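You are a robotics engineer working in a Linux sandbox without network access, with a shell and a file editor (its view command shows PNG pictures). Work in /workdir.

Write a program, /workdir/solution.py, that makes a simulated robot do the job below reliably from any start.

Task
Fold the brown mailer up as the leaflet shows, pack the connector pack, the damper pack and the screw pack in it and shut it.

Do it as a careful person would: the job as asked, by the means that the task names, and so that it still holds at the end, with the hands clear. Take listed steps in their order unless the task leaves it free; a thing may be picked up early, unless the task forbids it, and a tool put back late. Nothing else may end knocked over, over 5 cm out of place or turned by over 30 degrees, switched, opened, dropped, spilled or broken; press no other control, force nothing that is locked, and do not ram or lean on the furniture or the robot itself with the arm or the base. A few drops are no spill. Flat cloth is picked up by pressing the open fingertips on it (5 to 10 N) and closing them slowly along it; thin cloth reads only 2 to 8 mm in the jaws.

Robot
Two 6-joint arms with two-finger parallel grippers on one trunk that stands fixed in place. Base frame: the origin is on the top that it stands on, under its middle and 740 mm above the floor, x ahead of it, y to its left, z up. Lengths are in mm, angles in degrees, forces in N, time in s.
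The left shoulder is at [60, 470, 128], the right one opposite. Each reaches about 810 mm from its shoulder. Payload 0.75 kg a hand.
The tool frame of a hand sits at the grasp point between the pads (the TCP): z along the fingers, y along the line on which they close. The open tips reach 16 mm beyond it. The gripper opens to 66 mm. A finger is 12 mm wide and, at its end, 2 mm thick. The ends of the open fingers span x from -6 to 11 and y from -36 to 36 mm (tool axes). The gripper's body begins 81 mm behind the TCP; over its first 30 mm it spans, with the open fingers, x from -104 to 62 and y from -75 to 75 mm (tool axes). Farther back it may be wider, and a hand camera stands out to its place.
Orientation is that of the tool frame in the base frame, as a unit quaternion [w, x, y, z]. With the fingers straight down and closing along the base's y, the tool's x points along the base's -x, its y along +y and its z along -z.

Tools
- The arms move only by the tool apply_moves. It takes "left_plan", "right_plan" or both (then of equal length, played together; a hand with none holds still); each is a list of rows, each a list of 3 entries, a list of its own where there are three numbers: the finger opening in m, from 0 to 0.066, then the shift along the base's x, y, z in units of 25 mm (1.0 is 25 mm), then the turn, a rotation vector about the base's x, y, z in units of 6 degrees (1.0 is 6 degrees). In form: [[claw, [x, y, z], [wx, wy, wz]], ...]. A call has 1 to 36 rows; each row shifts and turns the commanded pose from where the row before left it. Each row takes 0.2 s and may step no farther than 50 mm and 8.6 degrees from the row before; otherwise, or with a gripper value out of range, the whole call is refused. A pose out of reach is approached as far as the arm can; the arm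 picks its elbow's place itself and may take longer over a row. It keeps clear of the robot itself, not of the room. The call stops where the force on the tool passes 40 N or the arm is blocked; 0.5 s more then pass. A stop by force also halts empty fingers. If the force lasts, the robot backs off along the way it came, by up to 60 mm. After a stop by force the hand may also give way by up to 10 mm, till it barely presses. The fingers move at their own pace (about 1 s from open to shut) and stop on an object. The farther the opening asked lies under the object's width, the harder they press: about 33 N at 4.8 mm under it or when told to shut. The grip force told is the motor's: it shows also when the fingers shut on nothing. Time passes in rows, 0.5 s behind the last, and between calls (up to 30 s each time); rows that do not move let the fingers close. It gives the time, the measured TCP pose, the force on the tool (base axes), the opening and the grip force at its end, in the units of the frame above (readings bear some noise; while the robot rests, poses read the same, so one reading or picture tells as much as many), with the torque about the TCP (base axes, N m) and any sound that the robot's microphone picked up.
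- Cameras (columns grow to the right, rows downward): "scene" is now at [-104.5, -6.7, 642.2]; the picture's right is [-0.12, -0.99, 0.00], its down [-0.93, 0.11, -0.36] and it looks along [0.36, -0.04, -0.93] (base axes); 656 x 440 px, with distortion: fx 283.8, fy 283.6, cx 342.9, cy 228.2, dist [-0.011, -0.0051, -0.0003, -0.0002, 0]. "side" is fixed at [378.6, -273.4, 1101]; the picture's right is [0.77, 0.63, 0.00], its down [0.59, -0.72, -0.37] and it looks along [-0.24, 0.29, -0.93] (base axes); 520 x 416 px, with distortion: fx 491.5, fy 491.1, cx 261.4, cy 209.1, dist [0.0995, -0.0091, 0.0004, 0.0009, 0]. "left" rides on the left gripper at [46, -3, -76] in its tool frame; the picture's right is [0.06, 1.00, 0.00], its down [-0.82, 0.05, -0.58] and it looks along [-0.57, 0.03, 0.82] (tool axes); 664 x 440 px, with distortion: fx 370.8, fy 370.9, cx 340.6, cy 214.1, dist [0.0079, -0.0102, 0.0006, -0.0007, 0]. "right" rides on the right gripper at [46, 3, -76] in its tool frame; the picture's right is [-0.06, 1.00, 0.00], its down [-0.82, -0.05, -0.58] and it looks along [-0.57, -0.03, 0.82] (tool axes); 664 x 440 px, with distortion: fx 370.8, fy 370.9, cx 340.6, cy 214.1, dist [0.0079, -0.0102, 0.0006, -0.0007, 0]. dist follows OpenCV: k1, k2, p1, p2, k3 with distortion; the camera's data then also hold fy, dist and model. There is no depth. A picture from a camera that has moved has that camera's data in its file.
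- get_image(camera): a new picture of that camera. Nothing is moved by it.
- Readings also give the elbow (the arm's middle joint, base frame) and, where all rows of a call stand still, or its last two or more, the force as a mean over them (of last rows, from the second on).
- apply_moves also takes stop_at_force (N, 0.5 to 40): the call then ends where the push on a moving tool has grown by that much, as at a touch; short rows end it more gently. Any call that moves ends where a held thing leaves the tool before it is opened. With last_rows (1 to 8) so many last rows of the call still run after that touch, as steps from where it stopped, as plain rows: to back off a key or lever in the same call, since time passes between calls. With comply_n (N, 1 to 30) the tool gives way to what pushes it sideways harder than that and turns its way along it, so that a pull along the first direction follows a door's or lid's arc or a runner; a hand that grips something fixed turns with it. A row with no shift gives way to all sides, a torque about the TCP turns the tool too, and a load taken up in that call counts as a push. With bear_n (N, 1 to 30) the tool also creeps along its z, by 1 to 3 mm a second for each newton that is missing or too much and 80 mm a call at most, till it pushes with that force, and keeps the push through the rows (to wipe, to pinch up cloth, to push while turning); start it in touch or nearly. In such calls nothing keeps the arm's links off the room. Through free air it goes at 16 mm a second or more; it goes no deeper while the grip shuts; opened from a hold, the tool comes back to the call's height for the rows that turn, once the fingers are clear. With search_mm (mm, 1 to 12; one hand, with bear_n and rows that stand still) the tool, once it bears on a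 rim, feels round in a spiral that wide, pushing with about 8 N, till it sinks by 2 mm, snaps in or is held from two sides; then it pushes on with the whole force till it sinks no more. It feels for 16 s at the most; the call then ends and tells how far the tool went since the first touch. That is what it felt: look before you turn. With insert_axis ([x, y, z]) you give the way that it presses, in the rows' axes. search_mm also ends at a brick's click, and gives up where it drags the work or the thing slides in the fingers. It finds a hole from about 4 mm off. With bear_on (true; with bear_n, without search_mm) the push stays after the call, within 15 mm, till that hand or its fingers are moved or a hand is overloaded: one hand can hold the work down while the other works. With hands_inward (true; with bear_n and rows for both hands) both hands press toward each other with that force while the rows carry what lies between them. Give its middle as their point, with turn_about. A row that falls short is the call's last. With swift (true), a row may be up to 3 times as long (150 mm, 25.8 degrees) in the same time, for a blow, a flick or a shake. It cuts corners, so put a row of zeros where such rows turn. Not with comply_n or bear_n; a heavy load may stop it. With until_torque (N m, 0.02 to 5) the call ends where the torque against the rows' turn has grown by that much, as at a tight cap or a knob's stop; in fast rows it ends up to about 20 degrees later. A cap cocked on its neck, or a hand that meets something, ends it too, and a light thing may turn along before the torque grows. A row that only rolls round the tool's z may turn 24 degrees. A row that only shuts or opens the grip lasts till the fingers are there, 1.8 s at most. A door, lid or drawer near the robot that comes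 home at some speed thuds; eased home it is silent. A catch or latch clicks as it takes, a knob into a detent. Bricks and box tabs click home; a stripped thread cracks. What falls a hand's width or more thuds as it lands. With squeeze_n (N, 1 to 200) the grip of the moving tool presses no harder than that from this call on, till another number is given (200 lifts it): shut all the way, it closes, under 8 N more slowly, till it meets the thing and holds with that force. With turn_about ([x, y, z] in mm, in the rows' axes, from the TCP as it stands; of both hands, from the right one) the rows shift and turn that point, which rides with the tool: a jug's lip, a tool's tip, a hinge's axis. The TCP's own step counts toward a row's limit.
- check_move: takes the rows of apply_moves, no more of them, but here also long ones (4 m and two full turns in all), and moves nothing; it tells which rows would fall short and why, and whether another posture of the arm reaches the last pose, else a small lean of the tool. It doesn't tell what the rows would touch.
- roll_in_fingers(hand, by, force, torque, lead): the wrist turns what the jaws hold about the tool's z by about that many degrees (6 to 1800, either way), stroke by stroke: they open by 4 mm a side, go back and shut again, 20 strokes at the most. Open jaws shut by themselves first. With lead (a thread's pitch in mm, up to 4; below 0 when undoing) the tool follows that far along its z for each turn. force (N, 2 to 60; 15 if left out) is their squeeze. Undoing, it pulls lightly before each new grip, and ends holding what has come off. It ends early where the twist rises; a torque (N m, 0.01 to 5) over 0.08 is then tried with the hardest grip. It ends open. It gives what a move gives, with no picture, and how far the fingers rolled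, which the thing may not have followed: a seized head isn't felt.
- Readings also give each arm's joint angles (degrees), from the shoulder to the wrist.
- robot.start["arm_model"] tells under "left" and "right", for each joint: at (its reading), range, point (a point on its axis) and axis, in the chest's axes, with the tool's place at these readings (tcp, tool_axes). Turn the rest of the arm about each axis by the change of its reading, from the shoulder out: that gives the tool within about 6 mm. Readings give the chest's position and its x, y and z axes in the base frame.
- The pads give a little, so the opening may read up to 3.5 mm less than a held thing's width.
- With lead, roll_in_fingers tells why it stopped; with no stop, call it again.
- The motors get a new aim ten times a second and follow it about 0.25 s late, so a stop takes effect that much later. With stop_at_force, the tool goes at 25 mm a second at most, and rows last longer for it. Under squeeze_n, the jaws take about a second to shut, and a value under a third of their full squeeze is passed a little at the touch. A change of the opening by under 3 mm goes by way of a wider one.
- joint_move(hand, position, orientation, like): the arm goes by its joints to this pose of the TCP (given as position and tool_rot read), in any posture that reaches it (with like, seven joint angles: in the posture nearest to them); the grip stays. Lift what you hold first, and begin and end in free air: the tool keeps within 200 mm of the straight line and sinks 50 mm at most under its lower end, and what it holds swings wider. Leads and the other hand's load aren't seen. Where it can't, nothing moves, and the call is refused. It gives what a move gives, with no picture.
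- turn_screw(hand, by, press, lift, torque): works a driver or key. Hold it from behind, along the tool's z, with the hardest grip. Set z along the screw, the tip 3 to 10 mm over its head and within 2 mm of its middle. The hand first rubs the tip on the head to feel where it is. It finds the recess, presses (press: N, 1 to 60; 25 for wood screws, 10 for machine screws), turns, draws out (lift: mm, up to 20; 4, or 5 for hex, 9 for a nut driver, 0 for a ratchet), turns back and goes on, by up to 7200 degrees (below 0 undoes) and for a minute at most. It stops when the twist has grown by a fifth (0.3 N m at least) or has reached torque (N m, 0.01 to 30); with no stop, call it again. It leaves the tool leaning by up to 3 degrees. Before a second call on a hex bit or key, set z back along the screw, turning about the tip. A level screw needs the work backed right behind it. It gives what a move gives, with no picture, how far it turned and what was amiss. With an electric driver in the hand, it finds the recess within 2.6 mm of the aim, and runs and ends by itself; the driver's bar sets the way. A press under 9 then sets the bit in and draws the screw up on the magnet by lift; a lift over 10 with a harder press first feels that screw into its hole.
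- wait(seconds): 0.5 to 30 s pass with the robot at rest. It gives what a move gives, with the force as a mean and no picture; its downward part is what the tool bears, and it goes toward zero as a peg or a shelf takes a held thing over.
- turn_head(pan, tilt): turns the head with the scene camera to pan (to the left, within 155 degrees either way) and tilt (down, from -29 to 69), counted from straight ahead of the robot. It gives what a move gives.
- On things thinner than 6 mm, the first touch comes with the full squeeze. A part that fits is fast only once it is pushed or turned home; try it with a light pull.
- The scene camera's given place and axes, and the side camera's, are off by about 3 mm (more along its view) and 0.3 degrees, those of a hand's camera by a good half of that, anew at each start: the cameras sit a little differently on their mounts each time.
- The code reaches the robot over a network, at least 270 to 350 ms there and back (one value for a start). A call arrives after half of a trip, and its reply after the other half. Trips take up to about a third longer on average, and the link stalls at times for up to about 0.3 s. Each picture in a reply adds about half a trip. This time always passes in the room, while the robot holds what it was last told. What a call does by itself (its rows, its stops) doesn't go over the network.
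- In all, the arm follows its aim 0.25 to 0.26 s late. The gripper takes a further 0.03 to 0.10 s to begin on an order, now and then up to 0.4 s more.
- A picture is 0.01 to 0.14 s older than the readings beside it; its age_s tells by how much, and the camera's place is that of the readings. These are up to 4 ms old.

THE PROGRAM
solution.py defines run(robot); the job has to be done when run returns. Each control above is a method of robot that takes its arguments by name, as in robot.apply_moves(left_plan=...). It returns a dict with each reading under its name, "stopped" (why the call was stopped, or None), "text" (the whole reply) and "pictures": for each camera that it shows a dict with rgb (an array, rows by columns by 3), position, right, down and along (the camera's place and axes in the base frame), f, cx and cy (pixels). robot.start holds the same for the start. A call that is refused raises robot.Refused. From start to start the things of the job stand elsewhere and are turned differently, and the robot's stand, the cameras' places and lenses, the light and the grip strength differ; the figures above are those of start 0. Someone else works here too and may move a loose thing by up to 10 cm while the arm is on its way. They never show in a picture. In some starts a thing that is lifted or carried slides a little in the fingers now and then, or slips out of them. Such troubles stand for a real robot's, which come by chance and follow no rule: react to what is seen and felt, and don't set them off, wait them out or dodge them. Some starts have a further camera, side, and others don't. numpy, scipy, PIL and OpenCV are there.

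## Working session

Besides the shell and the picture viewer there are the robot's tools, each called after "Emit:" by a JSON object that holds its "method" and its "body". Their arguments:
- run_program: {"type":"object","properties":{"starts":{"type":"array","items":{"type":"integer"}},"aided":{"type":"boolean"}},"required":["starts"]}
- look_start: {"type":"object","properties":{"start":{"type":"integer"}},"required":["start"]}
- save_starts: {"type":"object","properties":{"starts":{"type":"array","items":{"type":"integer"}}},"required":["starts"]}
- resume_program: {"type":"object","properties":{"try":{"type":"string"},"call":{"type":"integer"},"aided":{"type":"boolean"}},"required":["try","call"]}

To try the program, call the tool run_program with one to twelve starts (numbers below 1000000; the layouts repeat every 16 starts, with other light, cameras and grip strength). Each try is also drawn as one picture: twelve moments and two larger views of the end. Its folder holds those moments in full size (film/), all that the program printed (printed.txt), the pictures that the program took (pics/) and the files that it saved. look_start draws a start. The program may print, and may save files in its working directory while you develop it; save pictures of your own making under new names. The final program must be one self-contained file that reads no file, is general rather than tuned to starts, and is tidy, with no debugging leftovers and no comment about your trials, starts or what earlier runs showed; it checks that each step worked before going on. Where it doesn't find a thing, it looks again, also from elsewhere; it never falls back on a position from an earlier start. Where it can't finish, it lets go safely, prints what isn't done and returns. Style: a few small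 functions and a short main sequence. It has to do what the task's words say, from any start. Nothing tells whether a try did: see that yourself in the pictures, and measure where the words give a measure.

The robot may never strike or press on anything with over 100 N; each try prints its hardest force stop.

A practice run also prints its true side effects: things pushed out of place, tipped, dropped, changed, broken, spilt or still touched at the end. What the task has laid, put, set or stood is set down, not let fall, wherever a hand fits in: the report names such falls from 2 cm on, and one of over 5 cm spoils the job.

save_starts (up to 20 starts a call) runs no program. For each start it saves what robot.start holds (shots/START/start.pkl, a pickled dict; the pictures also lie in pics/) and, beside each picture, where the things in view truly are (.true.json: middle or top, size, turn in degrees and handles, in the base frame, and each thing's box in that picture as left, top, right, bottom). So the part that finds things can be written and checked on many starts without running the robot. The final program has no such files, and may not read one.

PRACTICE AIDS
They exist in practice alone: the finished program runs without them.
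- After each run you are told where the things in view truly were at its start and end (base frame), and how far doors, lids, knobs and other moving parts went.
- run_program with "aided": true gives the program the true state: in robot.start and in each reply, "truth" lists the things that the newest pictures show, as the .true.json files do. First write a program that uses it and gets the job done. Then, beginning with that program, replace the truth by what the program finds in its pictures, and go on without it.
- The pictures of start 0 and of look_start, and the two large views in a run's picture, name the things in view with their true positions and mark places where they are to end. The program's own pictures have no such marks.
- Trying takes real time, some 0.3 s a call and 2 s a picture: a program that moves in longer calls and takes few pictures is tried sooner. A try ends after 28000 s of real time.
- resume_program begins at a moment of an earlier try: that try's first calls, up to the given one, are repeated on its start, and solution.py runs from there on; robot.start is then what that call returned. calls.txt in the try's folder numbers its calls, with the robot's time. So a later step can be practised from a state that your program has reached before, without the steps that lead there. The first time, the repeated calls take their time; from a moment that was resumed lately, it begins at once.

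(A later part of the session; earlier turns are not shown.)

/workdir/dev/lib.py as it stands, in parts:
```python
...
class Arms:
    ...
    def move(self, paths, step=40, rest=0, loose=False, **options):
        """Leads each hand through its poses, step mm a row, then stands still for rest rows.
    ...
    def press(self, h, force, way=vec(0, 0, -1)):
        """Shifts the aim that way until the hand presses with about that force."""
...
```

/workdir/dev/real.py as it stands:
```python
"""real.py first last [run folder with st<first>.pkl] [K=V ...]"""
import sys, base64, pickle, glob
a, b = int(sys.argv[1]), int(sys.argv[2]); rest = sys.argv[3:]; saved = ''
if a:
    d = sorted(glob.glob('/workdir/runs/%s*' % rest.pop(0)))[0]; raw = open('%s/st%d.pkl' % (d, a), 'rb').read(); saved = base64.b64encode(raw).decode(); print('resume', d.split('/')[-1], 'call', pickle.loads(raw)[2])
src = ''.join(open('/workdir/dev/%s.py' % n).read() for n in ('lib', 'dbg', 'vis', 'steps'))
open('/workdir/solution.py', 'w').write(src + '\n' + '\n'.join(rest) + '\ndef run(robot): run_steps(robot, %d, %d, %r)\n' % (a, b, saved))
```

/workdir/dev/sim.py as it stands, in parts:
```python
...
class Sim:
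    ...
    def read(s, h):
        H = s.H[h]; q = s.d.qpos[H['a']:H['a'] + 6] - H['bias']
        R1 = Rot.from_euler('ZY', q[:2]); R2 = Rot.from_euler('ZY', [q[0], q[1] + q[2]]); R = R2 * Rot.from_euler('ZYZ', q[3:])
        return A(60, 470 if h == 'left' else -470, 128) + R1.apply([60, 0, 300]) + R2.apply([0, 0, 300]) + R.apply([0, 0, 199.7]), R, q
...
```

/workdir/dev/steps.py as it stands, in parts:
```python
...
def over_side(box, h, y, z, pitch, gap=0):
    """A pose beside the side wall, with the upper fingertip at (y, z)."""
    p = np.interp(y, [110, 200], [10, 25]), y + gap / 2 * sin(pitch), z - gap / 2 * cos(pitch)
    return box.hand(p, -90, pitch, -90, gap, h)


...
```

```bash
cd /workdir/dev; cat steps.py
```

```text
TABLE = flat(0, 0, 0)
SLOTS = {'connector': (-51, -8), 'damper': (6, -8), 'screw': (54, 8)}  # each pack's y in the mailer, and the hand's lean there


def front(box, angle): return box.hinged((59.2, 0, 1.5), (0, -1, 0), angle)
def rear(box, angle): return box.hinged((-59.2, 0, 1.5), (0, 1, 0), angle)
def lid_at(box, angle): return box.carry(Frame(vec(-59.2, 0, 64.3), euler('y', angle)))
def glide(box, goal): return [flat(*p) for p in np.linspace([*box.at[:2], box.yaw], [*goal.at[:2], goal.yaw], 5)[1:]]
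def aside(h): return TABLE.hand((300, 260, 170), -75, 65, -30, 66, h)
def wall_grip(box, h, angle, gap=0): return front(box, angle).hand((90, 58, 1.5), 204, 0, -90, gap, h)


def survey(arms, eyes):
    """Finds the blank and the table's edge, and learns from the blank how far joints and cameras are off."""
    arms.move({h: aside(h) for h in NAME}, rest=1)
    over = flat(*eyes.locate([]).at[:2], 0)
    views = [eyes.look(h) for h in (None, L, R)]
    for pose in (((40, 120, 160), -90, 25, -130), ((-30, 100, 110), -90, 55, -90), ((-30, 90, 130), -90, 90, -90),
                 ((0, 150, 120), -90, 90, 0), ((120, 100, 100), -135, 70, 0)):
        arms.move({h: over.hand(*pose, 66, h) for h in NAME}, rest=1)
        views += [eyes.look(h) for h in NAME]
    eyes.calibrate(views)
    note_fit(eyes, views, (), {})  # DBG
    expect(eyes.score(views) > .55 * len(views), 'the pictures of the blank do not agree')
    eyes.edge = table_edge(views[0])
    log(eyes.edge, arms.offsets)  # DBG
    arms.move({h: aside(h) for h in NAME})


def tow_to_edge(arms, eyes):
    """Slides the blank under a fingertip until its front wall overhangs the table."""
    for _ in range(5):
        box = eyes.locate(NAME)
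        way = (eyes.edge + 4, -190) - box.world((59, -30, 0))[:2]
        if abs(way[0]) < 12 and abs(way[1]) < 45:
            return box
        pin = TABLE.hand(box.world((20, 0, 3)), 70, 80)
        arms.move({R: [pin.shifted(z=70), pin.shifted(z=20)]})
        arms.move({R: pin.shifted(z=-3)}, step=6)
        stroke = way * (1.05 + 14 / np.linalg.norm(way))
        parts = int(np.linalg.norm(stroke) / 45) + 1
        for _ in range(parts):
            arms.press(R, 8)
            arms.move({R: arms.goal[R].shifted(*stroke / parts)}, step=8)
        here = Frame(arms.pose(R).at, pin.rot)
        arms.move({R: [here, here.shifted(z=30), aside(R)]})
        eyes.box = box.shifted(*way)
    raise Trouble('the blank does not follow the finger')


def raise_front_wall(arms, eyes):
    box, goal = tow_to_edge(arms, eyes), flat(295, -200, -15)
    grip = TABLE.hand((92, -75, 1.5), 135, 0, 90)
    shut, pin = front(box, 35).carry(grip), TABLE.hand(box.world((0, 10, 3)), -70, 48)
    def near(x, z): return shut.shifted(*box.rot.apply((x, 0, z))).opened(66)
    arms.move({R: [near(10, 50), near(32, 25)], L: [pin.shifted(z=70), pin.shifted(z=20)]})
    arms.move({R: near(32, -10), L: pin.shifted(z=-6)}, step=8)
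    arms.press(L, 10)
    arms.move({R: [near(-10, -10), shut]}, step=15)
    arms.pinch(R)
    arms.move({R: [front(b, a).carry(grip) for b, a in zip([box] + glide(box, goal), (60, 70, 80, 90, 102))],
               L: [pin.shifted(z=50), aside(L)]})
    arms.move({R: [front(goal, a).carry(grip) for a in (80, 60)]})
    free = arms.goal[R].opened(26)
    arms.move({R: [free, free.back(40).shifted(z=50), aside(R)]})
    eyes.box = goal
    eyes.confirm(NAME, 'front', 50)


def take_front_wall(arms, eyes, h):
    def grip(angle, gap=0): return wall_grip(eyes.box, h, angle, gap)
    ready = grip(min(eyes.mailer['front'], 88), 40)
    arms.move({h: [grip(88, 40).back(130), ready.back(55)]})
    arms.move({h: [ready.opened(24), ready.opened(0), ready.opened(0), grip(88)]}, step=20)
    arms.pinch(h)
    eyes.mailer['front'] = 88


def carry(arms, eyes, h, *goals, both=False):
    """The hand that grips the mailer slides it through the goals; with both, the other hand goes along."""
    arms.unload(h)
    way = [eyes.box] + [b for start, goal in zip((eyes.box, *goals), goals) for b in glide(start, goal)]
    arms.move({k: [b.carry(way[0].relative(arms.goal[k])) for b in way] for k in (NAME if both else [h])})
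    eyes.box = way[-1]


def park(arms, eyes, h, *goals):
    carry(arms, eyes, h, *goals)
    arms.press(h, 10)


def let_go(arms, h):
    free = Frame(arms.pose(h).at, arms.goal[h].rot)
    arms.move({h: [free, free.opened(24), free.opened(24).back(70), aside(h)]})


def raise_back_wall(arms, eyes):
    """With the lid over the table's edge, one hand pins the base while the other lifts the lid and creases the wall."""
    def push(angle, r, y=10, swing=0, off=2):
        pitch = np.interp(angle, [0, 30, 70, 110, 165], [30, 15, 15, 22, 38])
        return box.hand(rear(TABLE, angle).world((-59.2 - r, y, -off)), -swing, pitch)
    eyes.locate(NAME, 'front', 'back')
    take_front_wall(arms, eyes, R)
    carry(arms, eyes, R, flat(295, -210, -60), flat(eyes.edge - 46, -150, -90))
    arms.move({R: [wall_grip(eyes.box, R, a) for a in (105, 120, 138, 138, 120, 100, 78)]})
    free = arms.goal[R].opened(24)
    arms.move({R: [free, free.back(70), eyes.box.hand((90, 0, 150), 180, 60, 90)]})
    box = eyes.confirm([L], 'front', 67)
    hold, steep, under = box.hand((18, 10, 4), 180, 60, 90), box.hand((5, 10, 20), 180, 72, 90), push(0, 222, 66, 20, 20)
    arms.move({R: [steep.shifted(z=80), steep, hold.shifted(z=15)], L: [under.shifted(y=25, z=110), under.shifted(y=25), under]})
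    arms.move({R: hold.shifted(z=-8)}, step=10)
    arms.press(R, 18)
    arms.move({L: [push(*p) for p in ((8, 220, 66, 20), (20, 215, 60, 20), (35, 205, 50, 20), (50, 190, 40, 15),
                                      (65, 170, 25, 10), (75, 120, 10, 10), (75, 50, 10, 10))]}, step=25)
    arms.move({L: [push(a, 50) for a in (120, 135, 145, 152)]}, step=6, rest=2)
    arms.move({L: [push(a, 52, off=6) for a in (150, 125, 100, 75)]}, step=20)
    arms.move({R: [hold.shifted(z=5), hold.back(20).shifted(z=20), hold.back(70).shifted(z=30), hold.back(140), aside(R)],
               L: [push(70, 70, off=70), push(70, 70, 150, 20, 100), aside(L)]})
    eyes.mailer['lid'] = -14
    eyes.confirm(NAME, 'back', 65)


def fold_ear(arms, eyes, h, end):
    """Sweeps an ear in with the shut fingers; end is 1 at the front wall and -1 at the back wall."""
    def push(angle, off=7):
        p = (end * (59.2 - 42 * sin(angle) + off * cos(angle)), 95 + 42 * cos(angle) + off * sin(angle) / 3, 24)
        return box.hand(p, -90 + end * np.interp(angle, [-20, 45, 120, 160], [-25, 0, 0, 12]), 38, -90, side=h)
    park(arms, eyes, -h, flat(240, -70 - 45 * h * (end < 0), -25 * h))
    box = eyes.locate([h], 'back', 'lid')
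    ready = push(-20, 22)
    arms.move({h: [ready.back(20).shifted(z=60), ready.back(20), ready]})
    arms.move({h: [push(a) for a in (*range(-10, 160, 20), 165)]}, step=10)
    arms.move({h: [push(a) for a in (140, 115, 90)] + [push(90).back(100), aside(h)]}, step=20)
    eyes.confirm([h], ('front ear' if end > 0 else 'back ear', h), 75, 'back')


def over_side(box, h, y, z, pitch, gap=0):
    """A pose beside the side wall, with the upper fingertip at (y, z)."""
    p = np.interp(y, [110, 200], [10, 25]), y + gap / 2 * sin(pitch), z - gap / 2 * cos(pitch)
    return box.hand(p, -90, pitch, -90, gap, h)


def raise_side(arms, eyes, h):
    """Brings the side flap over the table's edge and lifts it from below; one that is rolled over is shorter."""
    park(arms, eyes, -h, flat(eyes.edge - 58, -60, -25 * h))
    box, r = eyes.locate([h], 'back', 'lid'), 55 if eyes.mailer['inner', h] > 50 else 105
    arms.move({h: [over_side(box, h, *p) for p in ((265, 110, 30), (265, 40, 15), (255, -25, 10), (205, -25, 10), (203, -2, 10))]})
    arms.move({h: [over_side(box, h, 98.2 + r * cos(a), 1.5 + r * sin(a), 10.5 + a / 4) for a in (13, 28, 43, 58, 73, 88, 94)]}, step=15)
    eyes.mailer['outer', h] = 45


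def square_at_pole(arms, eyes):
    """Stands the back wall against the foot of the camera's pole, and eases off until the side has just room to roll in."""
    outward, held, prop = flat(0, 0, -40), arms.pose(R).relative(eyes.box), eyes.box.relative(arms.goal[L])
    carry(arms, eyes, R, *[outward.carry(flat(x, y, 0)) for x, y in ((245, -55), (185, 35), (120, -5), (104, -10))], both=True)
    arms.press(R, 15, outward.world((-1, 0, .2)))
    stop, lead = Frame(arms.pose(R).at, arms.goal[R].rot), 8
    for _ in range(6):
        eased = stop.shifted(*outward.world((lead, 0, 1)))
        arms.move({R: eased, L: eased.carry(held).carry(prop.shifted(y=4))})
        arms.press(R, 12)
        short = 5 - outward.local(arms.pose(R).at - stop.at)[0]
        log('  short %.1f' % short)  # DBG
        if abs(short) < 1.2:
            break
        lead += short
    eyes.box = arms.pose(R).carry(held)
    log('  box', eyes.mailer['place'])  # DBG


def roll_side(arms, eyes, h):
    """Rolls the inner wall over the ears, between the open fingers; one that has sprung out first gets its top pressed level."""
    def follow(*way): arms.move({h: [over_side(eyes.box, h, *p) for p in way]}, step=8, loose=True)
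    if eyes.mailer['inner', h] > 50:
        follow((88, 85, 25, 36), (86, 62, 25, 36))
        arms.press(h, 26)
        follow((88, 85, 25, 36))
    follow((104, 90, 35, 58), (80, 87, 40, 58), (68, 76, 48, 58), (59, 66, 52, 56), (54, 52, 67, 53), (54, 34, 82, 49),
           (63, 16, 90, 40), (71, 12, 90, 32))
    eyes.mailer['inner', h] = 100


def lock_side(arms, eyes, h):
    """Clamps the inner wall lightly to the outer one, strokes it down until its tabs click, and presses its top level."""
    def clamp(z, gap, y=98): arms.move({h: eyes.box.hand((10, y, z), -90, 93, -90, gap, h)}, rest=2, loose=True)
    for z, gap in ((20, 22), (32, 16), (26, 8)):
        clamp(z, gap)
    for z, gap in ((14, 8), (9, 8), (4, 8), (0, 7), (-5, 7), (-10, 7)):
        if not arms.clicks and arms.force(h)[2] < 24:
            clamp(z, gap, 106 - z / 3)
    arms.unload(h)
    clamp(15, 26)
    clamp(90, 26)
    above, top = over_side(eyes.box, h, 90, 100, 30), over_side(eyes.box, h, 78, 59, 30)
    arms.move({h: [above, top.shifted(z=16)]})
    arms.move({h: top}, step=8)
    arms.press(h, 18)
    arms.move({h: [above, aside(h)]})
    expect(arms.clicks, 'the tabs did not click home')


def fold_side(arms, eyes, h):
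    eyes.locate(NAME, 'front', 'back', ('outer', h), ('inner', h))
    take_front_wall(arms, eyes, -h)
    if eyes.mailer['outer', h] + eyes.mailer['inner', h] < 30:
        fold_ear(arms, eyes, h, 1)
        fold_ear(arms, eyes, h, -1)
    if not arms.clicks:
        raise_side(arms, eyes, h)
        if h == L:
            square_at_pole(arms, eyes)
        roll_side(arms, eyes, h)
        lock_side(arms, eyes, h)
    eyes.mailer.update({(name, h): 90 for name in ('front ear', 'back ear', 'outer', 'top', 'inner')}, back=88, lid=-12)
    park(arms, eyes, -h, flat(240, -20, 10) if h == L else flat(210, -20, 35))
    let_go(arms, -h)
    arms.settle()
    arms.clicks = 0


def pack_grip(name, place, spare): return place.hand((0, 0, PACKS[name][2] - 12), 180, 66, 180, PACKS[name][1] + spare)
def holds(arms, name): return abs(arms.pose(L).gap - PACKS[name][1]) < 5


def look_in(arms, eyes, name):
    """Where the pack lies in the mailer, or None."""
    y = SLOTS[name][0]
    above = eyes.box.hand((10, y / 2, 95), 180, 55, 180, 66)
    arms.move({L: above}, step=20, rest=1)
    place = find_pack(eyes.look(L), name, *eyes.box.world((0, y, 0))[:2], 90)
    arms.move({L: [above.back(50), aside(L)]})
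    return place


def spot(eyes, name):
    for pan in PANS:
        if place := find_pack(eyes.look(pan=pan), name, 140, 200, 300):
            return place
    raise Trouble('the pack is not to be seen')


def approach(arms, eyes, name):
    """Comes down over the pack until two looks from the hand agree on where it lies."""
    place = None
    for _ in range(8):
        if not place:
            arms.move({L: aside(L)})
            place, height = spot(eyes, name), 105
        arms.move({L: pack_grip(name, place, 0).shifted(z=height).opened(66)}, rest=1)
        guess, place = place, find_pack(eyes.look(L), name, *place.at[:2], 90)
        if place and height < 100 and np.linalg.norm(place.at - guess.at) < 5:
            return place
        height = 85
    raise Trouble('the pack is not found from near')


def pick_pack(arms, eyes, name):
    """Feels on both sides of the pack for what it lies on, grips it near its top and tells where it lay."""
    place = approach(arms, eyes, name)
    grip = pack_grip(name, place, 12)
    arms.move({L: [grip.shifted(z=28), grip.shifted(z=19 - grip.at[2])]}, step=10, stop_at_force=12)
    arms.press(L, 9)
    place.at[2] = arms.pose(L).at[2] - 2
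    log('  floor', place.at)  # DBG
    arms.move({L: pack_grip(name, place, 12)})
    arms.move({L: arms.goal[L].opened(0)}, rest=2)
    expect(holds(arms, name), 'the fingers missed the pack')
    return place


def lay(arms, name, place, *way):
    """Carries the pack that way, sets it down at the place and lets go."""
    down = pack_grip(name, place, 5)
    arms.move({L: [p.opened(0) for p in (arms.goal[L].shifted(z=80), *way, down.shifted(z=70))]})
    note_held(arms, name)  # DBG
    for z in (18, 8, 0):
        if arms.force(L)[2] < 12:
            arms.move({L: down.shifted(z=z).opened(0)}, step=10)
    arms.move({L: arms.goal[L].opened(down.gap)}, rest=2)
    arms.move({L: down.shifted(z=60)}, step=20)


def pack(arms, eyes, name):
    source = pick_pack(arms, eyes, name)
    box, (y, lean) = eyes.locate([R]), SLOTS[name]
    slot = box.carry(Frame(vec(-3, y, 5), euler('x', lean)))
    try:
        lay(arms, name, slot, *[pack_grip(name, slot, 0).shifted(*p) for p in box.rot.apply([(60, 100 - y, 100), (20, 0, 95)])])
    except Trouble:
        if holds(arms, name):
            lay(arms, name, source)
        raise
    place = look_in(arms, eyes, name)
    expect(place and np.linalg.norm((place.at - slot.at)[:2]) < 25, 'the pack does not lie where it was put')


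def bend_tuck(arms, eyes):
    def grip(angle, gap=0):
        return lid_at(eyes.box, eyes.mailer['lid']).hinged((0, 0, 113), (0, 1, 0), angle).hand((0, 60, 143), -90, 30, 0, gap, R)
    eyes.locate(NAME)
    take_front_wall(arms, eyes, L)
    park(arms, eyes, L, flat(265, -10, 25))
    eyes.locate([R], 'tuck')
    ready = grip(eyes.mailer['tuck'], 60)
    arms.move({R: [ready.back(110), ready.back(40)]})
    arms.move({R: ready}, step=15)
    arms.pinch(R)
    arms.move({R: [grip(a) for a in (20, 40, 60, 80, 100, 122)]})
    arms.move({R: [grip(a) for a in (100, 80, 60)]})
    arms.move({R: [grip(60, 40), grip(60, 40).back(110), aside(R)]})
    park(arms, eyes, L, flat(180, -16, 0), flat(122, -16, 0))
    let_go(arms, L)
    eyes.confirm(NAME, 'tuck', 57, 'lid')


def fold_wings(arms, eyes):
    """Folds both wings in, tips the lid until they enter the box, and backs the box against the pole's foot."""
    def grip(h, lid, wing, gap=0):
        return lid_at(eyes.box, lid).hinged((0, 87 * h, 0), (0, 0, -h), wing).hand((0, 117, 58), -90, 46, 0, gap, h)
    lean = eyes.mailer['lid']
    ready = {h: grip(h, lean, 0, 50) for h in NAME}
    arms.move({h: [ready[h].shifted(90, 35 * h, 48), ready[h].shifted(-10, 5 * h, 48)] for h in NAME})
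    arms.move({h: [ready[h], ready[h].opened(5)] for h in NAME}, step=15, rest=2)
    arms.move({h: [grip(h, lean, a, 5 * (a < 50)) for a in (5, 10, 15, 20, 30, 45, 50, 70, 92)] for h in NAME}, loose=True)
    arms.pinch(L, R)
    arms.move({h: [grip(h, a, 92) for a in (0, 10, 20, 30, 38)] for h in NAME}, step=10)
    eyes.box = flat(107, -14, 0)
    arms.move({h: grip(h, 38, 92) for h in NAME}, step=10)


def leave_wing(arms, h):
    free = arms.goal[h].opened(18)
    arms.move({h: free}, rest=2)
    arms.move({h: [free.back(58), aside(h).opened(0), aside(h)]})


def tuck_in(arms, eyes):
    """One finger brings the lid down while the other holds the tuck flap in until it is behind the front wall."""
    def astride(lid, pitch, gap, z):
        return lid_at(eyes.box, lid).hand((-2 + gap / 2 * sin(pitch), 15, z + gap / 2 * cos(pitch)), 0, pitch, 90, gap)
    leave_wing(arms, L)
    ready = astride(38, 36, 58, 88)
    arms.move({L: [ready.back(70).shifted(y=100, z=30), ready.back(70)]})
    arms.move({L: ready}, step=10)
    leave_wing(arms, R)
    arms.move({L: [astride(42, 51, 47, 86), astride(48, 66, 36, 82)]}, step=8, loose=True)
    snap(arms, 'tuck')  # DBG
    arms.move({L: [astride(a, 66, 36, 82) for a in (56, 62, 69)]}, step=5, loose=True)
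    snap(arms, 'tuck')  # DBG
    expect(arms.pose(L).at[2] - arms.goal[L].at[2] < 12, 'the tuck flap met the front wall')
    for pose in ((73, 32, 46, 86), (82, 20, 55, 88), (92, 10, 60, 88)):
        arms.move({L: astride(*pose)}, step=8, loose=True)
    arms.press(L, 9)
    arms.move({L: [arms.goal[L].shifted(z=50), aside(L)]}, step=20)
    eyes.mailer.update(dict.fromkeys(PANELS, 90))


def shut_lid(arms, eyes):
    eyes.locate(NAME, 'lid', 'tuck')
    if eyes.mailer['lid'] < 20:
        fold_wings(arms, eyes)
        tuck_in(arms, eyes)
        eyes.locate(NAME, 'lid', 'tuck')
    expect(eyes.mailer['lid'] > 70 and eyes.mailer['tuck'] > 60, 'the lid is not shut')


def withdraw(arms):
    """Lets go and draws both hands clear."""
    for h in NAME:
        free = arms.pose(h).opened(min(arms.pose(h).gap + 18, 66))
        out = free.back(58)
        for pose in (free, out, out.shifted(z=max(0, 150 - out.at[2])), aside(h)):
            with suppress(Trouble):
                arms.move({h: pose}, step=20, rest=1, loose=True)
    arms.settle()


def attempt(step, arms, eyes, *args):
    for _ in range(3):
        try:
            step(arms, eyes, *args)
            return True
        except (Trouble, arms.robot.Refused) as problem:
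            print(f'{step.__name__}: {problem}')
            log('RETRY', problem)  # DBG
            withdraw(arms)
    return False


JOB = [('find the blank', survey), ('raise the front wall', raise_front_wall), ('raise the back wall', raise_back_wall),
       *[(f'fold the {NAME[h]} side', fold_side, h) for h in NAME], *[(f'put the {name} pack in', pack, name) for name in PACKS],
       ('bend the tuck flap', bend_tuck), ('shut the lid', shut_lid)]


def run(robot):
    arms = Arms(robot)
    eyes = Eyes(arms)
    for i, (_, step, *args) in enumerate(JOB):
        if not attempt(step, arms, eyes, *args):
            print('Not done:', ', '.join(what for what, *_ in JOB[i:]))
            return
    print('The mailer is folded, packed and shut.')
```

```bash
cd /workdir/dev; cat vis.py; cat dbg.py; cat sum.sh; cat rs.py; cat extra.py
```

```text
def blank():
    """The mailer's panels, name: (parent, point on the crease, its axis, clockwise outline), as they lie flat."""
    def both(half): return half + [(x, -y) for x, y in half[::-1]]
    panels = {'base': (None, None, None, both([(-59.2, 98.2), (59.2, 98.2)])),
              'front': ('base', (59.2, 0), (0, -1), both([(59.2, 95), (121.5, 95)])),
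              'back': ('base', (-59.2, 0), (0, 1), both([(-122, 95), (-59.2, 95)])),
              'lid': ('back', (-122, 0), (0, 1), both([(-235, 87), (-122, 87)])),
              'tuck': ('lid', (-235, 0), (0, 1), both([(-291, 62), (-285, 75), (-272, 81), (-235, 81)]))}
    ear = [(61.1, 95), (61.1, 149), (104, 149), (118, 124), (119, 95)]
    for h in NAME:
        for name, parent, y, outline in (
                ('front ear', 'front', 95, ear), ('back ear', 'back', 95, [(-x, y) for x, y in ear[::-1]]),
                ('outer', 'base', 98.2, [(-60, 98.2), (-60, 161.4), (60, 161.4), (60, 98.2)]),
                ('top', ('outer', h), 161.4, [(-56, 161.4), (-56, 168.2), (56, 168.2), (56, 161.4)]),
                ('inner', ('top', h), 168.2, [(-56, 168.2), (-53, 229.5), (53, 229.5), (56, 168.2)]),
                ('wing', 'lid', 87, [(-229, 87), (-210, 140), (-172, 140), (-152, 130), (-135, 113), (-126, 97), (-125, 87)])):
            panels[name, h] = (parent, (0, h * y), (h, 0), [(x, h * y) for x, y in outline[::h]])
    return panels


PANELS = blank()
PANS = (0, 35, -35)


def folded(box, angles):
    """For each panel, the frame that takes it from the flat blank to where it is at these crease angles."""
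    frames = {'base': box}
    for name, (parent, point, axis, _) in PANELS.items():
        if parent:
            frames[name] = frames[parent].hinged((*point, 1.5), (*axis, 0), angles[name]) if angles.get(name) else frames[parent]
    return frames


def rim(outline):
    """Points along an outline, and the outward normals there."""
    points, normals = [], []
    for a, b in zip(outline, outline[1:] + outline[:1]):
        side = vec(*b, 0) - (*a, 0)
        n = max(1, int(np.linalg.norm(side) / 5))
        points += [(*a, 1.5) + side * (i + .5) / n for i in range(n)]
        normals += [vec(-side[1], side[0], 0) / np.linalg.norm(side)] * n
    return np.array(points), np.array(normals)


RIMS = {name: rim(panel[3]) for name, panel in PANELS.items()}


def sample(image, px):
    found = cv2.remap(image, np.float32(px).reshape(len(px), -1, 2), None, cv2.INTER_LINEAR, borderMode=cv2.BORDER_REPLICATE)
    return found.reshape(px.shape[:-1] + image.shape[2:])


class View:
    """A picture with its camera."""

    def __init__(self, picture, hand=None, reading=None):
        self.hand, self.reading = hand, reading
        self.picture = picture  # DBG
        self.told = self.camera = Frame(vec(*picture['position']), Rot.from_matrix(np.transpose([picture[k] for k in ('right', 'down', 'along')])))
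        self.focal, self.middle = vec(picture['f'], picture.get('fy', picture['f'])), vec(picture['cx'], picture['cy'])
        self.dist = picture.get('dist', [0] * 5)
        self.rgb = cv2.GaussianBlur(np.float32(picture['rgb']), (0, 0), .8)
        self.warmth = (self.rgb[..., 0] - self.rgb[..., 2]) / (self.rgb.sum(2) + 30)
        bright = self.rgb.max(2)
        dark = cv2.morphologyEx(np.uint8((bright < .42 * np.percentile(bright, 90)) & (abs(self.warmth) < .1)), cv2.MORPH_OPEN, np.ones((5, 5)))
        self.dark = np.float32(cv2.dilate(dark, np.ones((9, 9))))

    def pixels(self, points):
        p = (points - self.camera.at) @ self.camera.rot.as_matrix()
        x, y = np.moveaxis(p[..., :2] / np.maximum(p[..., 2:], 5), -1, 0)
        k1, k2, p1, p2, k3 = self.dist
        r = np.minimum(x * x + y * y, 2.5)
        k = 1 + k1 * r + k2 * r ** 2 + k3 * r ** 3 + 2 * p1 * y + 2 * p2 * x
        return np.stack([x * k + p2 * r, y * k + p1 * r], -1) * self.focal + self.middle

    def shows(self, px):
        """Which of these pixels are in the picture and not on one of the robot's dark limbs."""
        return np.all((px > 2) & (px < vec(*self.dark.shape[::-1]) - 3), -1) & (sample(self.dark, px) < .1)

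    def silhouette(self, frames):
        mask = np.zeros_like(self.dark)
        for name, frame in frames.items():
            corners = frame.world([(*p, z) for p in PANELS[name][3] for z in (0, 3)])
            cv2.fillConvexPoly(mask, cv2.convexHull(np.int32(self.pixels(corners).round())), 1)
        return mask

    def contour(self, frames, reach):
        """Per panel: its points on the model's silhouette, their pixels, the outward direction and reach (mm) in pixels."""
        mask = self.silhouette(frames)
        for name, frame in frames.items():
            points, normals = RIMS[name]
            eye = frame.local(self.camera.at) - points
            points = points - np.outer(np.sign(eye[:, 2] * (eye * normals).sum(1)), (0, 0, 1.5))
            px = self.pixels(frame.world(points))
            out = (self.pixels(frame.world(points + np.cross(normals, (0, 0, 1)))) - px) @ [[0, -1], [1, 0]] * np.sign(eye[:, 2:])
            out /= np.linalg.norm(out, axis=1, keepdims=True) + 1e-9
            span = np.clip(reach * self.focal[0] / np.linalg.norm(eye, axis=1, keepdims=True), 2, 60)
            good = (sample(mask, px + 3 * out) + sample(mask, px + (span + 2) * out) < .1) & self.shows(px)
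            if good.any():
                yield name, points[good], px[good], out[good], span[good]

    def step(self, px, out):
        """How much warmer the colour is on the inner side of these pixels than on the outer."""
        return sample(self.warmth, px - out) - sample(self.warmth, px + out)

    def matches(self, frames, reach):
        """Pairs the model's silhouette with the card's edge near it."""
        for name, points, px, out, span in self.contour(frames, reach):
            probes = px + np.multiply.outer(np.linspace(-1, 1, 41), out * span)
            drop = self.step(probes, 1.5 * out)
            edge = probes[drop.argmax(0), np.arange(len(px))]
            good = (drop.max(0) > .045) & self.shows(edge)
            if good.any():
                yield self, name, points[good], edge[good], (out / span)[good]

    def agreement(self, frames):
        """The share of the model's silhouette that lies on an edge of the card."""
        steps = [self.step(px, 2 * out) for _, _, px, out, _ in self.contour(frames, 2)]
        return np.mean(np.concatenate(steps + [np.zeros(10)]) > .045)


class Eyes:
    """Keeps a model of the mailer, and of the errors of joints and cameras, fitted to pictures."""

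    def __init__(self, arms):
        self.arms, self.pan, self.edge = arms, None, None
        self.mounts = {h: np.zeros(6) for h in (L, R, None)}
        self.mailer = {**dict.fromkeys(PANELS, 0.), 'place': vec(180, -40, 0)}

    @property
    def box(self): return flat(*self.mailer['place'])

    @box.setter
    def box(self, frame): self.mailer['place'] = vec(*frame.at[:2], frame.yaw)

    def look(self, h=None, pan=0):
        """A view from a hand or, with none, from the head."""
        if pan != self.pan:
            self.pan = pan
            self.arms.robot.turn_head(pan=pan, tilt=63)
        name = NAME.get(h, 'scene')
        return self.aim(View(self.arms.robot.get_image(camera=name)['pictures'][name], h, h and self.arms.reading(h)))

    def aim(self, view):
        h, camera = view.hand, view.told
        if h:
            camera = with_offsets(h, view.reading, self.arms.offsets[h]).carry(view.reading.relative(camera))
        view.camera = camera.carry(Frame(self.mounts[h][:3], Rot.from_rotvec(self.mounts[h][3:], degrees=True)))
        return view

    def fit(self, views, free, reaches=(16, 12, 8, 6, 4, 3, 2, 2)):
        """Adjusts free, a list of (dict, key, spread), to the pictures."""
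        starts = [np.copy(store[key]) for store, key, _ in free]
        x = np.zeros(sum(s.size for s in starts))

        def adopt(x):
            for (store, key, spread), start, part in zip(free, starts, np.split(x, np.cumsum([s.size for s in starts]))):
                store[key] = start + spread * part.reshape(start.shape)
            for view in views:
                self.aim(view)
            return folded(self.box, self.mailer)

        def misses(x):
            frames = adopt(x)
            return 4 * np.concatenate([((view.pixels(frames[name].world(points)) - edge) * out).sum(1)
                                       for view, name, points, edge, out in pairs])
        for reach in reaches:
            frames = adopt(x)
            pairs = [pair for view in views for pair in view.matches(frames, reach)]
            if not pairs:
                break
            miss = misses(x)
            slopes = np.array([misses(x + .01 * unit) - miss for unit in np.eye(len(x))]) / .01
            change = np.zeros_like(x)
            for _ in range(8):
                weighted = slopes * .3 / (1 + (miss + change @ slopes) ** 2)
                change = -np.linalg.solve(weighted @ slopes.T + np.eye(len(x)), weighted @ miss + x)
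            x = x + change
        adopt(x)

    def calibrate(self, views):
        free = [(self.mailer, 'place', vec(8, 8, 2)), (self.mounts, None, vec(3, 3, 5, .3, .3, .3))]
        for h in NAME:
            free += [(self.arms.offsets, h, vec(1, 1, 1, 3, 3, 3)), (self.mounts, h, vec(2, 2, 3, .2, .2, .2))]
        self.fit(views, free, (25, 20, 14, 10, 6, 4, 2, 1.5, 1.5))

    def search(self, view, far=160, turn=60):
        """Puts the model where its silhouette suits the picture best, within far mm and turn degrees."""
        shifts = np.arange(-far, far + 1, 8)
        grid = np.array([(x, y, 0) for x in shifts for y in shifts])
        best = []
        for yaw in np.arange(-turn, turn + 1, 4):
            place = self.mailer['place'] + (0, 0, yaw)
            frames = folded(flat(*place), self.mailer)
            steps = [view.step(view.pixels(frames[name].world(points[::3]) + grid[:, None]), 4 * out[::3])
                     for name, points, _, out, _ in view.contour(frames, 8)]
            score = np.clip(np.hstack(steps), -.15, .15).mean(1)
            best.append((score.max(), *place + grid[score.argmax()]))
        self.mailer['place'] = vec(*max(best)[1:])

    def score(self, views, angles={}):
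        frames = folded(self.box, {**self.mailer, **angles})
        return sum(view.agreement(frames) for view in views)

    def sweep(self, views, crease):
        """Tries the crease at all angles, and takes one that suits the pictures clearly better."""
        score, angle = max((self.score(views, {crease: a}), a) for a in range(-14, 110, 7))
        if score > self.score(views) + .04:
            self.mailer[crease] = angle

    def locate(self, hands, *creases):
        """Measures where the mailer is and how far these creases are bent, with the head's and these hands' cameras."""
        free = [(self.mailer, 'place', vec(10, 10, 3))] + [(self.mailer, c, 15) for c in creases]
        expected = dict(self.mailer)
        for tries, pan in enumerate((0, *PANS)):
            views = [self.look(h, pan) for h in (None, *hands)]
            if tries:
                self.search(views[0])
            self.fit(views, free)
            for crease in creases:
                self.sweep(views, crease)
            self.fit(views, free, (6, 4, 3, 2))
            note_fit(self, views, creases, expected)  # DBG
            if self.score(views[:1]) > .7 - .05 * tries:
                return self.box
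            self.mailer.update(expected)
        raise Trouble('the mailer is not to be seen')

    def confirm(self, hands, crease, angle, *others):
        """Checks that a crease has stayed bent to about that angle."""
        self.mailer[crease] = angle
        self.locate(hands, *others, crease)
        expect(self.mailer[crease] > angle / 2, 'the crease has not stayed bent')
        return self.box


def table_edge(view):
    """The x at which the table's colour ends."""
    xs = np.arange(220, 520)
    profile = np.percentile(sample(view.warmth, view.pixels(vec(*[[(x, y, 0) for y in range(-350, 200, 5)] for x in xs]))), 15, axis=1)
    return xs[4 + np.argmax(profile[8:] - profile[:-8])]


PACKS = {'connector': (70, 52, 32), 'damper': (90, 28, 22), 'screw': (60, 40, 20)}
HUES = {'connector': (-.6, .8, -.2), 'damper': (-.7, 0, .7), 'screw': (.4, .4, -.8)}


def labels(image, length, width):
    """The white rectangles of about that size in an image, each with its misfit."""
    white = 2 * image.min(2) - image.max(2)
    for level in range(12, 220, 6):
        for blob in cv2.findContours(np.uint8(white > level), cv2.RETR_LIST, cv2.CHAIN_APPROX_SIMPLE)[0]:
            middle, (a, b), yaw = cv2.minAreaRect(blob)
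            a, b, yaw = (a, b, yaw) if a > b else (b, a, yaw + 90)
            misfit = abs(a - length) + abs(b - width) + 50 * (1 - cv2.contourArea(cv2.convexHull(blob)) / (a * b + 1))
            if misfit < 14:
                yield misfit, middle, vec(a, b), yaw


def framed(image, hue, middle, size, yaw):
    """Whether that hue shows around this label."""
    def patch(margin):
        corners = np.int32(cv2.boxPoints((middle, tuple(size + margin), yaw)).round())
        return cv2.fillConvexPoly(np.zeros(image.shape[:2], np.uint8), corners, 1) > 0
    frame, label = (c / (c.sum(1, keepdims=True) + 30) for c in (image[patch(5) & ~patch(-1)], image[patch(-4)]))
    return np.percentile((frame - np.median(label, 0)) @ hue, 92) > .025


def find_pack(view, name, x, y, far):
    """Where a pack lies within far mm of (x, y), about as high as the board; None if it is not seen."""
    length, width, height = PACKS[name]
    rows, columns = np.mgrid[-far:far, -far:far]
    top = sample(view.rgb, view.pixels(np.dstack([x + columns, y + rows, np.full(rows.shape, 9 + height)])))
    found = [(misfit, *middle, yaw % 180 - 180) for misfit, middle, size, yaw in labels(top, .93 * length, .85 * width)
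             if framed(top, HUES[name], middle, size, yaw)]
    note_pack(view, name, found, x - far, y - far)  # DBG
    return flat(*min(found)[1:]).shifted(x - far, y - far, 9) if found else None
import pickle
np.set_printoptions(precision=1, suppress=True, linewidth=200)
_log = open('log.txt', 'w')
def log(*a): print(*a, file=_log, flush=True)
TT = {}
def tr(r):
    for t in r.get('truth', []):
        n = t['name'].replace('brown mailer ', '').replace('left', 'R').replace('right', 'L')
        TT[''.join(w[0] for w in n.split()) if ' ' in n else n] = t
def true_box(): m = TT['bm']; return flat(m['centre'][0], m['centre'][1], (m['yaw'] - 90 + 115) % 180 - 115)
_shown = {}
def state(full=False):
    if 'bm' not in TT: return ''
    m = TT['bm']; now = {n: round(t['now']) for n, t in sorted(TT.items()) if 'now' in t}; now['box'] = '%.0f,%.0f,%.0f/%.0f/%.0f' % (*m['centre'], true_box().yaw, m['tilt'])
    new = {n: v for n, v in now.items() if (v != _shown.get(n) or full if n == 'box' else abs(v - (0 if full else _shown.get(n, 0))) > 1)}
    _shown.update(new); return ' '.join('%s=%s' % x for x in new.items()) + ('' if full else tabs())
def tabs(last={}):
    out = ''
    for c in 'LR':
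        a = np.cumsum([TT.get(c + k, {}).get('now', 0) for k in ('ow', 'wt', 'iw')]); p = ' tab%s(%.1f %.1f)' % (c, 98.2 + cos(a) @ (63.2, 6.8, 63), 1.5 + sin(a) @ (63.2, 6.8, 63))
        if a[2] > 235 and last.get(c) != p: out += p; last[c] = p
    return out
HIST = []
def note_joints(h, q, seen={}):
    HIST.append(('row', h, q))
    if (h == L and q[1] * abs(sin(q[0])) < -27 or q[4] < 14 or q[4] > 123 or abs(q[3]) > 165 or abs(q[5]) > 165 or q[1] > 67 or q[2] > 168 or q[2] < 30): _low[h] = q
_low = {}
def note(s, hands):
    tr(s.now); HIST.extend(('end', h, joints(h, s.reading(h)), s.force(h)) for h in hands)
    if _low: log('   !! joints', _low); _low.clear()
    extra = [l for l in s.now['text'].split('\n') if not l.startswith(('clock', 'left_', 'right_', 'chest', 'head', 'left joints', 'right joints'))]
    if extra: log('   !!', ' | '.join(extra)[:300])
    if FRESH and not hasattr(s.robot, 'snap'): tr(s.robot.get_image(camera=FRESH))
    B = true_box() if 'bm' in TT else flat(0, 0, 0); f = lambda v: '(%d %d %d)' % tuple(np.round(v))
    log('%.0f' % s.now['clock'], *['%s%s e%s r%.0f F%s g%.0f' % (NAME[h][0], f(B.local(s.pose(h).at)), f(B.rot.inv().apply(s.pose(h).at - s.goal[h].at)), np.degrees((s.pose(h).rot * s.goal[h].rot.inv()).magnitude()), f(B.rot.inv().apply(s.force(h))), s.pose(h).gap) for h in hands], '|', state())
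def snap(arms, label='', **kw):
    if hasattr(arms.robot, 'snap'): arms.robot.snap(label, **kw)
    elif SNAP: tr(arms.robot.get_image(camera=SNAP)); log('  #', label, state())
SNAP = 'side'; FRESH = None
def draw(eyes, view, scale=1, crop=None):
    im = cv2.resize(view.rgb[..., ::-1].astype('uint8'), None, fx=scale, fy=scale, interpolation=cv2.INTER_AREA if scale < 1 else cv2.INTER_CUBIC)
    for n, f in folded(eyes.box, eyes.mailer).items():
        cv2.polylines(im, [np.int32(((view.pixels(f.world([(*p, 1.5) for p in PANELS[n][3]])) + .5) * scale - .5) * 8)], True, (0, 255, 0), 1, cv2.LINE_AA, 3)
    if crop:
        c = view.pixels(eyes.box.world((-20, 0, 40))) * scale; im = cv2.getRectSubPix(im, crop, tuple(map(float, c)))
    return im
SHORT = {'fw': 'front', 'bw': 'back', 'lid': 'lid', 'tf': 'tuck'}
for _h, _c in ((L, 'L'), (R, 'R')): SHORT.update({_c + k: (v, _h) for k, v in dict(fe='front ear', be='back ear', ow='outer', wt='top', iw='inner', lw='wing').items()})
def true_angles(): return {SHORT[n]: t['now'] for n, t in TT.items() if n in SHORT}
class Counted:
    def __init__(s, robot, n): s._r, s.n, s.start, s.Refused = robot, n, robot.start, robot.Refused
    def __getattr__(s, k):
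        if k.startswith('_') or k == 'snap': raise AttributeError(k)
        def call(**kw): s.n += 1; r = getattr(s._r, k)(**kw); tr(r); return r
        return call
def run_steps(robot, a, b, saved):
    import base64, traceback, copy
    if saved:
        A, E, n, T = pickle.loads(base64.b64decode(saved)); TT.update(T); arms = Arms.__new__(Arms); arms.__dict__ = {'clicks': 0, **unpack(A)}; arms.robot = Counted(robot, n); eyes = Eyes(arms); eyes.__dict__.update(unpack(E)); eyes.mailer = {**dict.fromkeys(PANELS, 0.), **eyes.mailer}
    else: arms = Arms(Counted(robot, 0)); eyes = Eyes(arms); tr(robot.start)
    try:
        for i in range(a, min(b + 1, len(JOB))):
            log('==', i, JOB[i][0], 'call', arms.robot.n, state(True))
            if not attempt(JOB[i][1], arms, eyes, *JOB[i][2:]): raise Trouble('gave up')
            A = {k: v for k, v in arms.__dict__.items() if k != 'robot'}; A['now'] = {k: v for k, v in arms.now.items() if k not in ('pictures', 'truth')}
            pickle.dump((pack_up(A), pack_up({k: v for k, v in eyes.__dict__.items() if k not in ('arms', 'views')}), arms.robot.n, TT), open('st%d.pkl' % (i + 1), 'wb'))
    except Trouble as e: log('TROUBLE', e); snap(arms)
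    except Exception: log(traceback.format_exc()[-900:])
    pickle.dump(HIST, open('hist.pkl', 'wb')); log('== end call', arms.robot.n, state(True))
def pack_up(o): return {k: pack_up(v) for k, v in o.items()} if isinstance(o, dict) else ('F', o.at, o.rot.as_quat(), o.gap) if isinstance(o, Frame) else o
def unpack(o): return {k: unpack(v) for k, v in o.items()} if isinstance(o, dict) else Frame(o[1], Rot.from_quat(o[2]), o[3]) if isinstance(o, tuple) and len(o) == 4 and isinstance(o[0], str) else o
_seen = []
def note_fit(eyes, views, creases, before):
    T = true_angles(); B = true_box() if 'bm' in TT else eyes.box; back = {v: k for k, v in SHORT.items()}
    log('  see %d' % len(_seen), eyes.mailer['place'], 'err', eyes.mailer['place'] - (*B.at[:2], B.yaw), *['%s %.0f(%.0f)' % (back[c], eyes.mailer[c], T.get(c, np.nan)) for c in creases], 'q', *['%.2f' % v.agreement(folded(eyes.box, eyes.mailer)) for v in views])
    pickle.dump(dict(views=[(v.picture, v.hand, pack_up(v.reading)) for v in views], offsets=eyes.arms.offsets, mounts=eyes.mounts, before=before, after=dict(eyes.mailer), creases=creases, true=dict(T, place=vec(*B.at[:2], B.yaw)), hands={h: pack_up(eyes.arms.pose(h)) for h in NAME}, TT=TT), open('see%02d.pkl' % len(_seen), 'wb')); _seen.append(0)
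    if CHEAT:
        for c in creases:
            if abs(eyes.mailer[c] - T[c]) > 10: eyes.mailer[c] = T[c]; log('   !! cheat', back[c])
CHEAT = False
def note_pack(view, name, found, x, y, n=[0]):
    t = TT.get(name[0] + 'p', dict(centre=[0, 0, 0], yaw=0, tilt=0)); n[0] += 1
    pickle.dump(dict(picture=view.picture, camera=pack_up(view.camera), name=name, true=t), open('pk%02d.pkl' % n[0], 'wb'))
    b = min(found, default=None)
    log('  pack', n[0], name, NAME.get(view.hand, 'scene'), 'true %.0f,%.0f,%.0f/%.0f/%.0f' % (*t['centre'], t['yaw'], t['tilt']), b and 'fit %.1f err %.0f %.0f %.0f' % (b[0], b[1] + x - t['centre'][0], b[2] + y - t['centre'][1], (b[3] - t['yaw'] + 90) % 180 - 90))
def note_held(arms, name):
    tr(arms.robot.get_image(camera='left')); t = TT.get(name[0] + 'p')
    if t: log('  held', arms.pose(L).local(vec(*t['centre'])), t['tilt'])
#!/bin/bash
# sum.sh run: the state at the end and all that was amiss
for d in /workdir/runs/$1_*; do echo "-- ${d##*/}"; grep -E '^==|!!|TROUBLE|Error|RETRY' $d/log.txt | sed -E 's/^== ([0-9]+) .*/[\1]/; s/ *!! *//; s/; the commanded pose.*//; s/ \| stops so far[^|]*//; s/^stops so far[^|]*\|? ?//' | cut -c1-${2:-170} | tr '\n' ' '; echo; done
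import re,glob,sys
for d in sorted(glob.glob('/workdir/runs/%s*'%sys.argv[1])):
    S={};out=[];prev={}
    for l in open(d+'/log.txt'):
        prev=dict(S)
        S.update({k:int(v) for k,v in re.findall(r'(\w+)=(-?\d+)(?: |$)',l.rstrip())})
        m=re.match(r'\d+ ([lr])\(\S+ -?[89]\d \d+\).* g3[1-4] \|.*iw=',l)
        if m:
            c=m[1].upper(); out.append('%s bw %d>%d fw %d>%d wt %d iw %d'%(c,prev['bw'],S['bw'],prev['fw'],S['fw'],S[c+'wt'],S[c+'iw']))
    print(d[-11:],' | '.join(out))
def partA(arms, eyes, h):
    eyes.locate(NAME, 'front', 'back', ('outer', h), ('inner', h))
    take_front_wall(arms, eyes, -h)
    fold_ear(arms, eyes, h, 1)
    fold_ear(arms, eyes, h, -1)
    raise_side(arms, eyes, h)
    if h == L:
        square_at_pole(arms, eyes)
def partB(arms, eyes, h):
    try:
        roll_side(arms, eyes, h)
        lock_side(arms, eyes, h)
    except Trouble as e:
        raise RuntimeError(e) from None
def partC(arms, eyes, h):
    eyes.mailer.update({(name, h): 90 for name in ('front ear', 'back ear', 'outer', 'top', 'inner')}, back=86)
    park(arms, eyes, -h, flat(240, -20, 10) if h == L else flat(210, -20, 35))
    let_go(arms, -h)
    arms.settle()
    arms.clicks = 0
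JOB[3:5] = [(f.__name__, f, h) for h in NAME for f in (partA, partB, partC)]
```

```bash
cd /workdir/dev; cp steps.py steps10.py; python - <<'E'
s=open('steps.py').read()
s=s.replace("short = 5 - outward","short = 6.5 - outward")
s=s.replace('''    """Rolls the inner wall over the ears, between the open fingers; one that has sprung out first gets its top pressed level."""
    def follow(*way): arms.move({h: [over_side(eyes.box, h, *p) for p in way]}, step=8, loose=True)
    if eyes.mailer['inner', h] > 50:
        follow((88, 85, 25, 36), (86, 62, 25, 36))
        arms.press(h, 26)
        follow((88, 85, 25, 36))
    follow((104, 90, 35, 58), (80, 87, 40, 58), (68, 76, 48, 58), (59, 66, 52, 56), (54, 52, 67, 53), (54, 34, 82, 49),
           (63, 16, 90, 40), (71, 12, 90, 32))
''','''    """Rolls the inner wall over the ears, between the open fingers."""
    way = ((104, 90, 35, 58), (80, 87, 40, 58), (68, 76, 48, 58), (59, 66, 52, 56), (54, 52, 67, 53), (54, 34, 82, 49),
           (63, 16, 90, 40), (71, 12, 90, 32))
    arms.move({h: [over_side(eyes.box, h, *p) for p in way]}, step=8, loose=True)
''')
open('steps.py','w').write(s)
E
diff steps10.py steps.py; python real.py 0 9 "SNAP=None"; ls /workdir/runs | tail -5; df -h /workdir | tail -1
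```

```text
164c164
<         short = 5 - outward.local(arms.pose(R).at - stop.at)[0]
---
>         short = 6.5 - outward.local(arms.pose(R).at - stop.at)[0]
174,180c174,175
<     """Rolls the inner wall over the ears, between the open fingers; one that has sprung out first gets its top pressed level."""
<     def follow(*way): arms.move({h: [over_side(eyes.box, h, *p) for p in way]}, step=8, loose=True)
<     if eyes.mailer['inner', h] > 50:
<         follow((88, 85, 25, 36), (86, 62, 25, 36))
<         arms.press(h, 26)
<         follow((88, 85, 25, 36))
<     follow((104, 90, 35, 58), (80, 87, 40, 58), (68, 76, 48, 58), (59, 66, 52, 56), (54, 52, 67, 53), (54, 34, 82, 49),
---
>     """Rolls the inner wall over the ears, between the open fingers."""
>     way = ((104, 90, 35, 58), (80, 87, 40, 58), (68, 76, 48, 58), (59, 66, 52, 56), (54, 52, 67, 53), (54, 34, 82, 49),
181a177
>     arms.move({h: [over_side(eyes.box, h, *p) for p in way]}, step=8, loose=True)
062_start47
063_start53
064_start47
065_start47
066_start53
/dev/vda        252G  7.4G   74G  10% /
```

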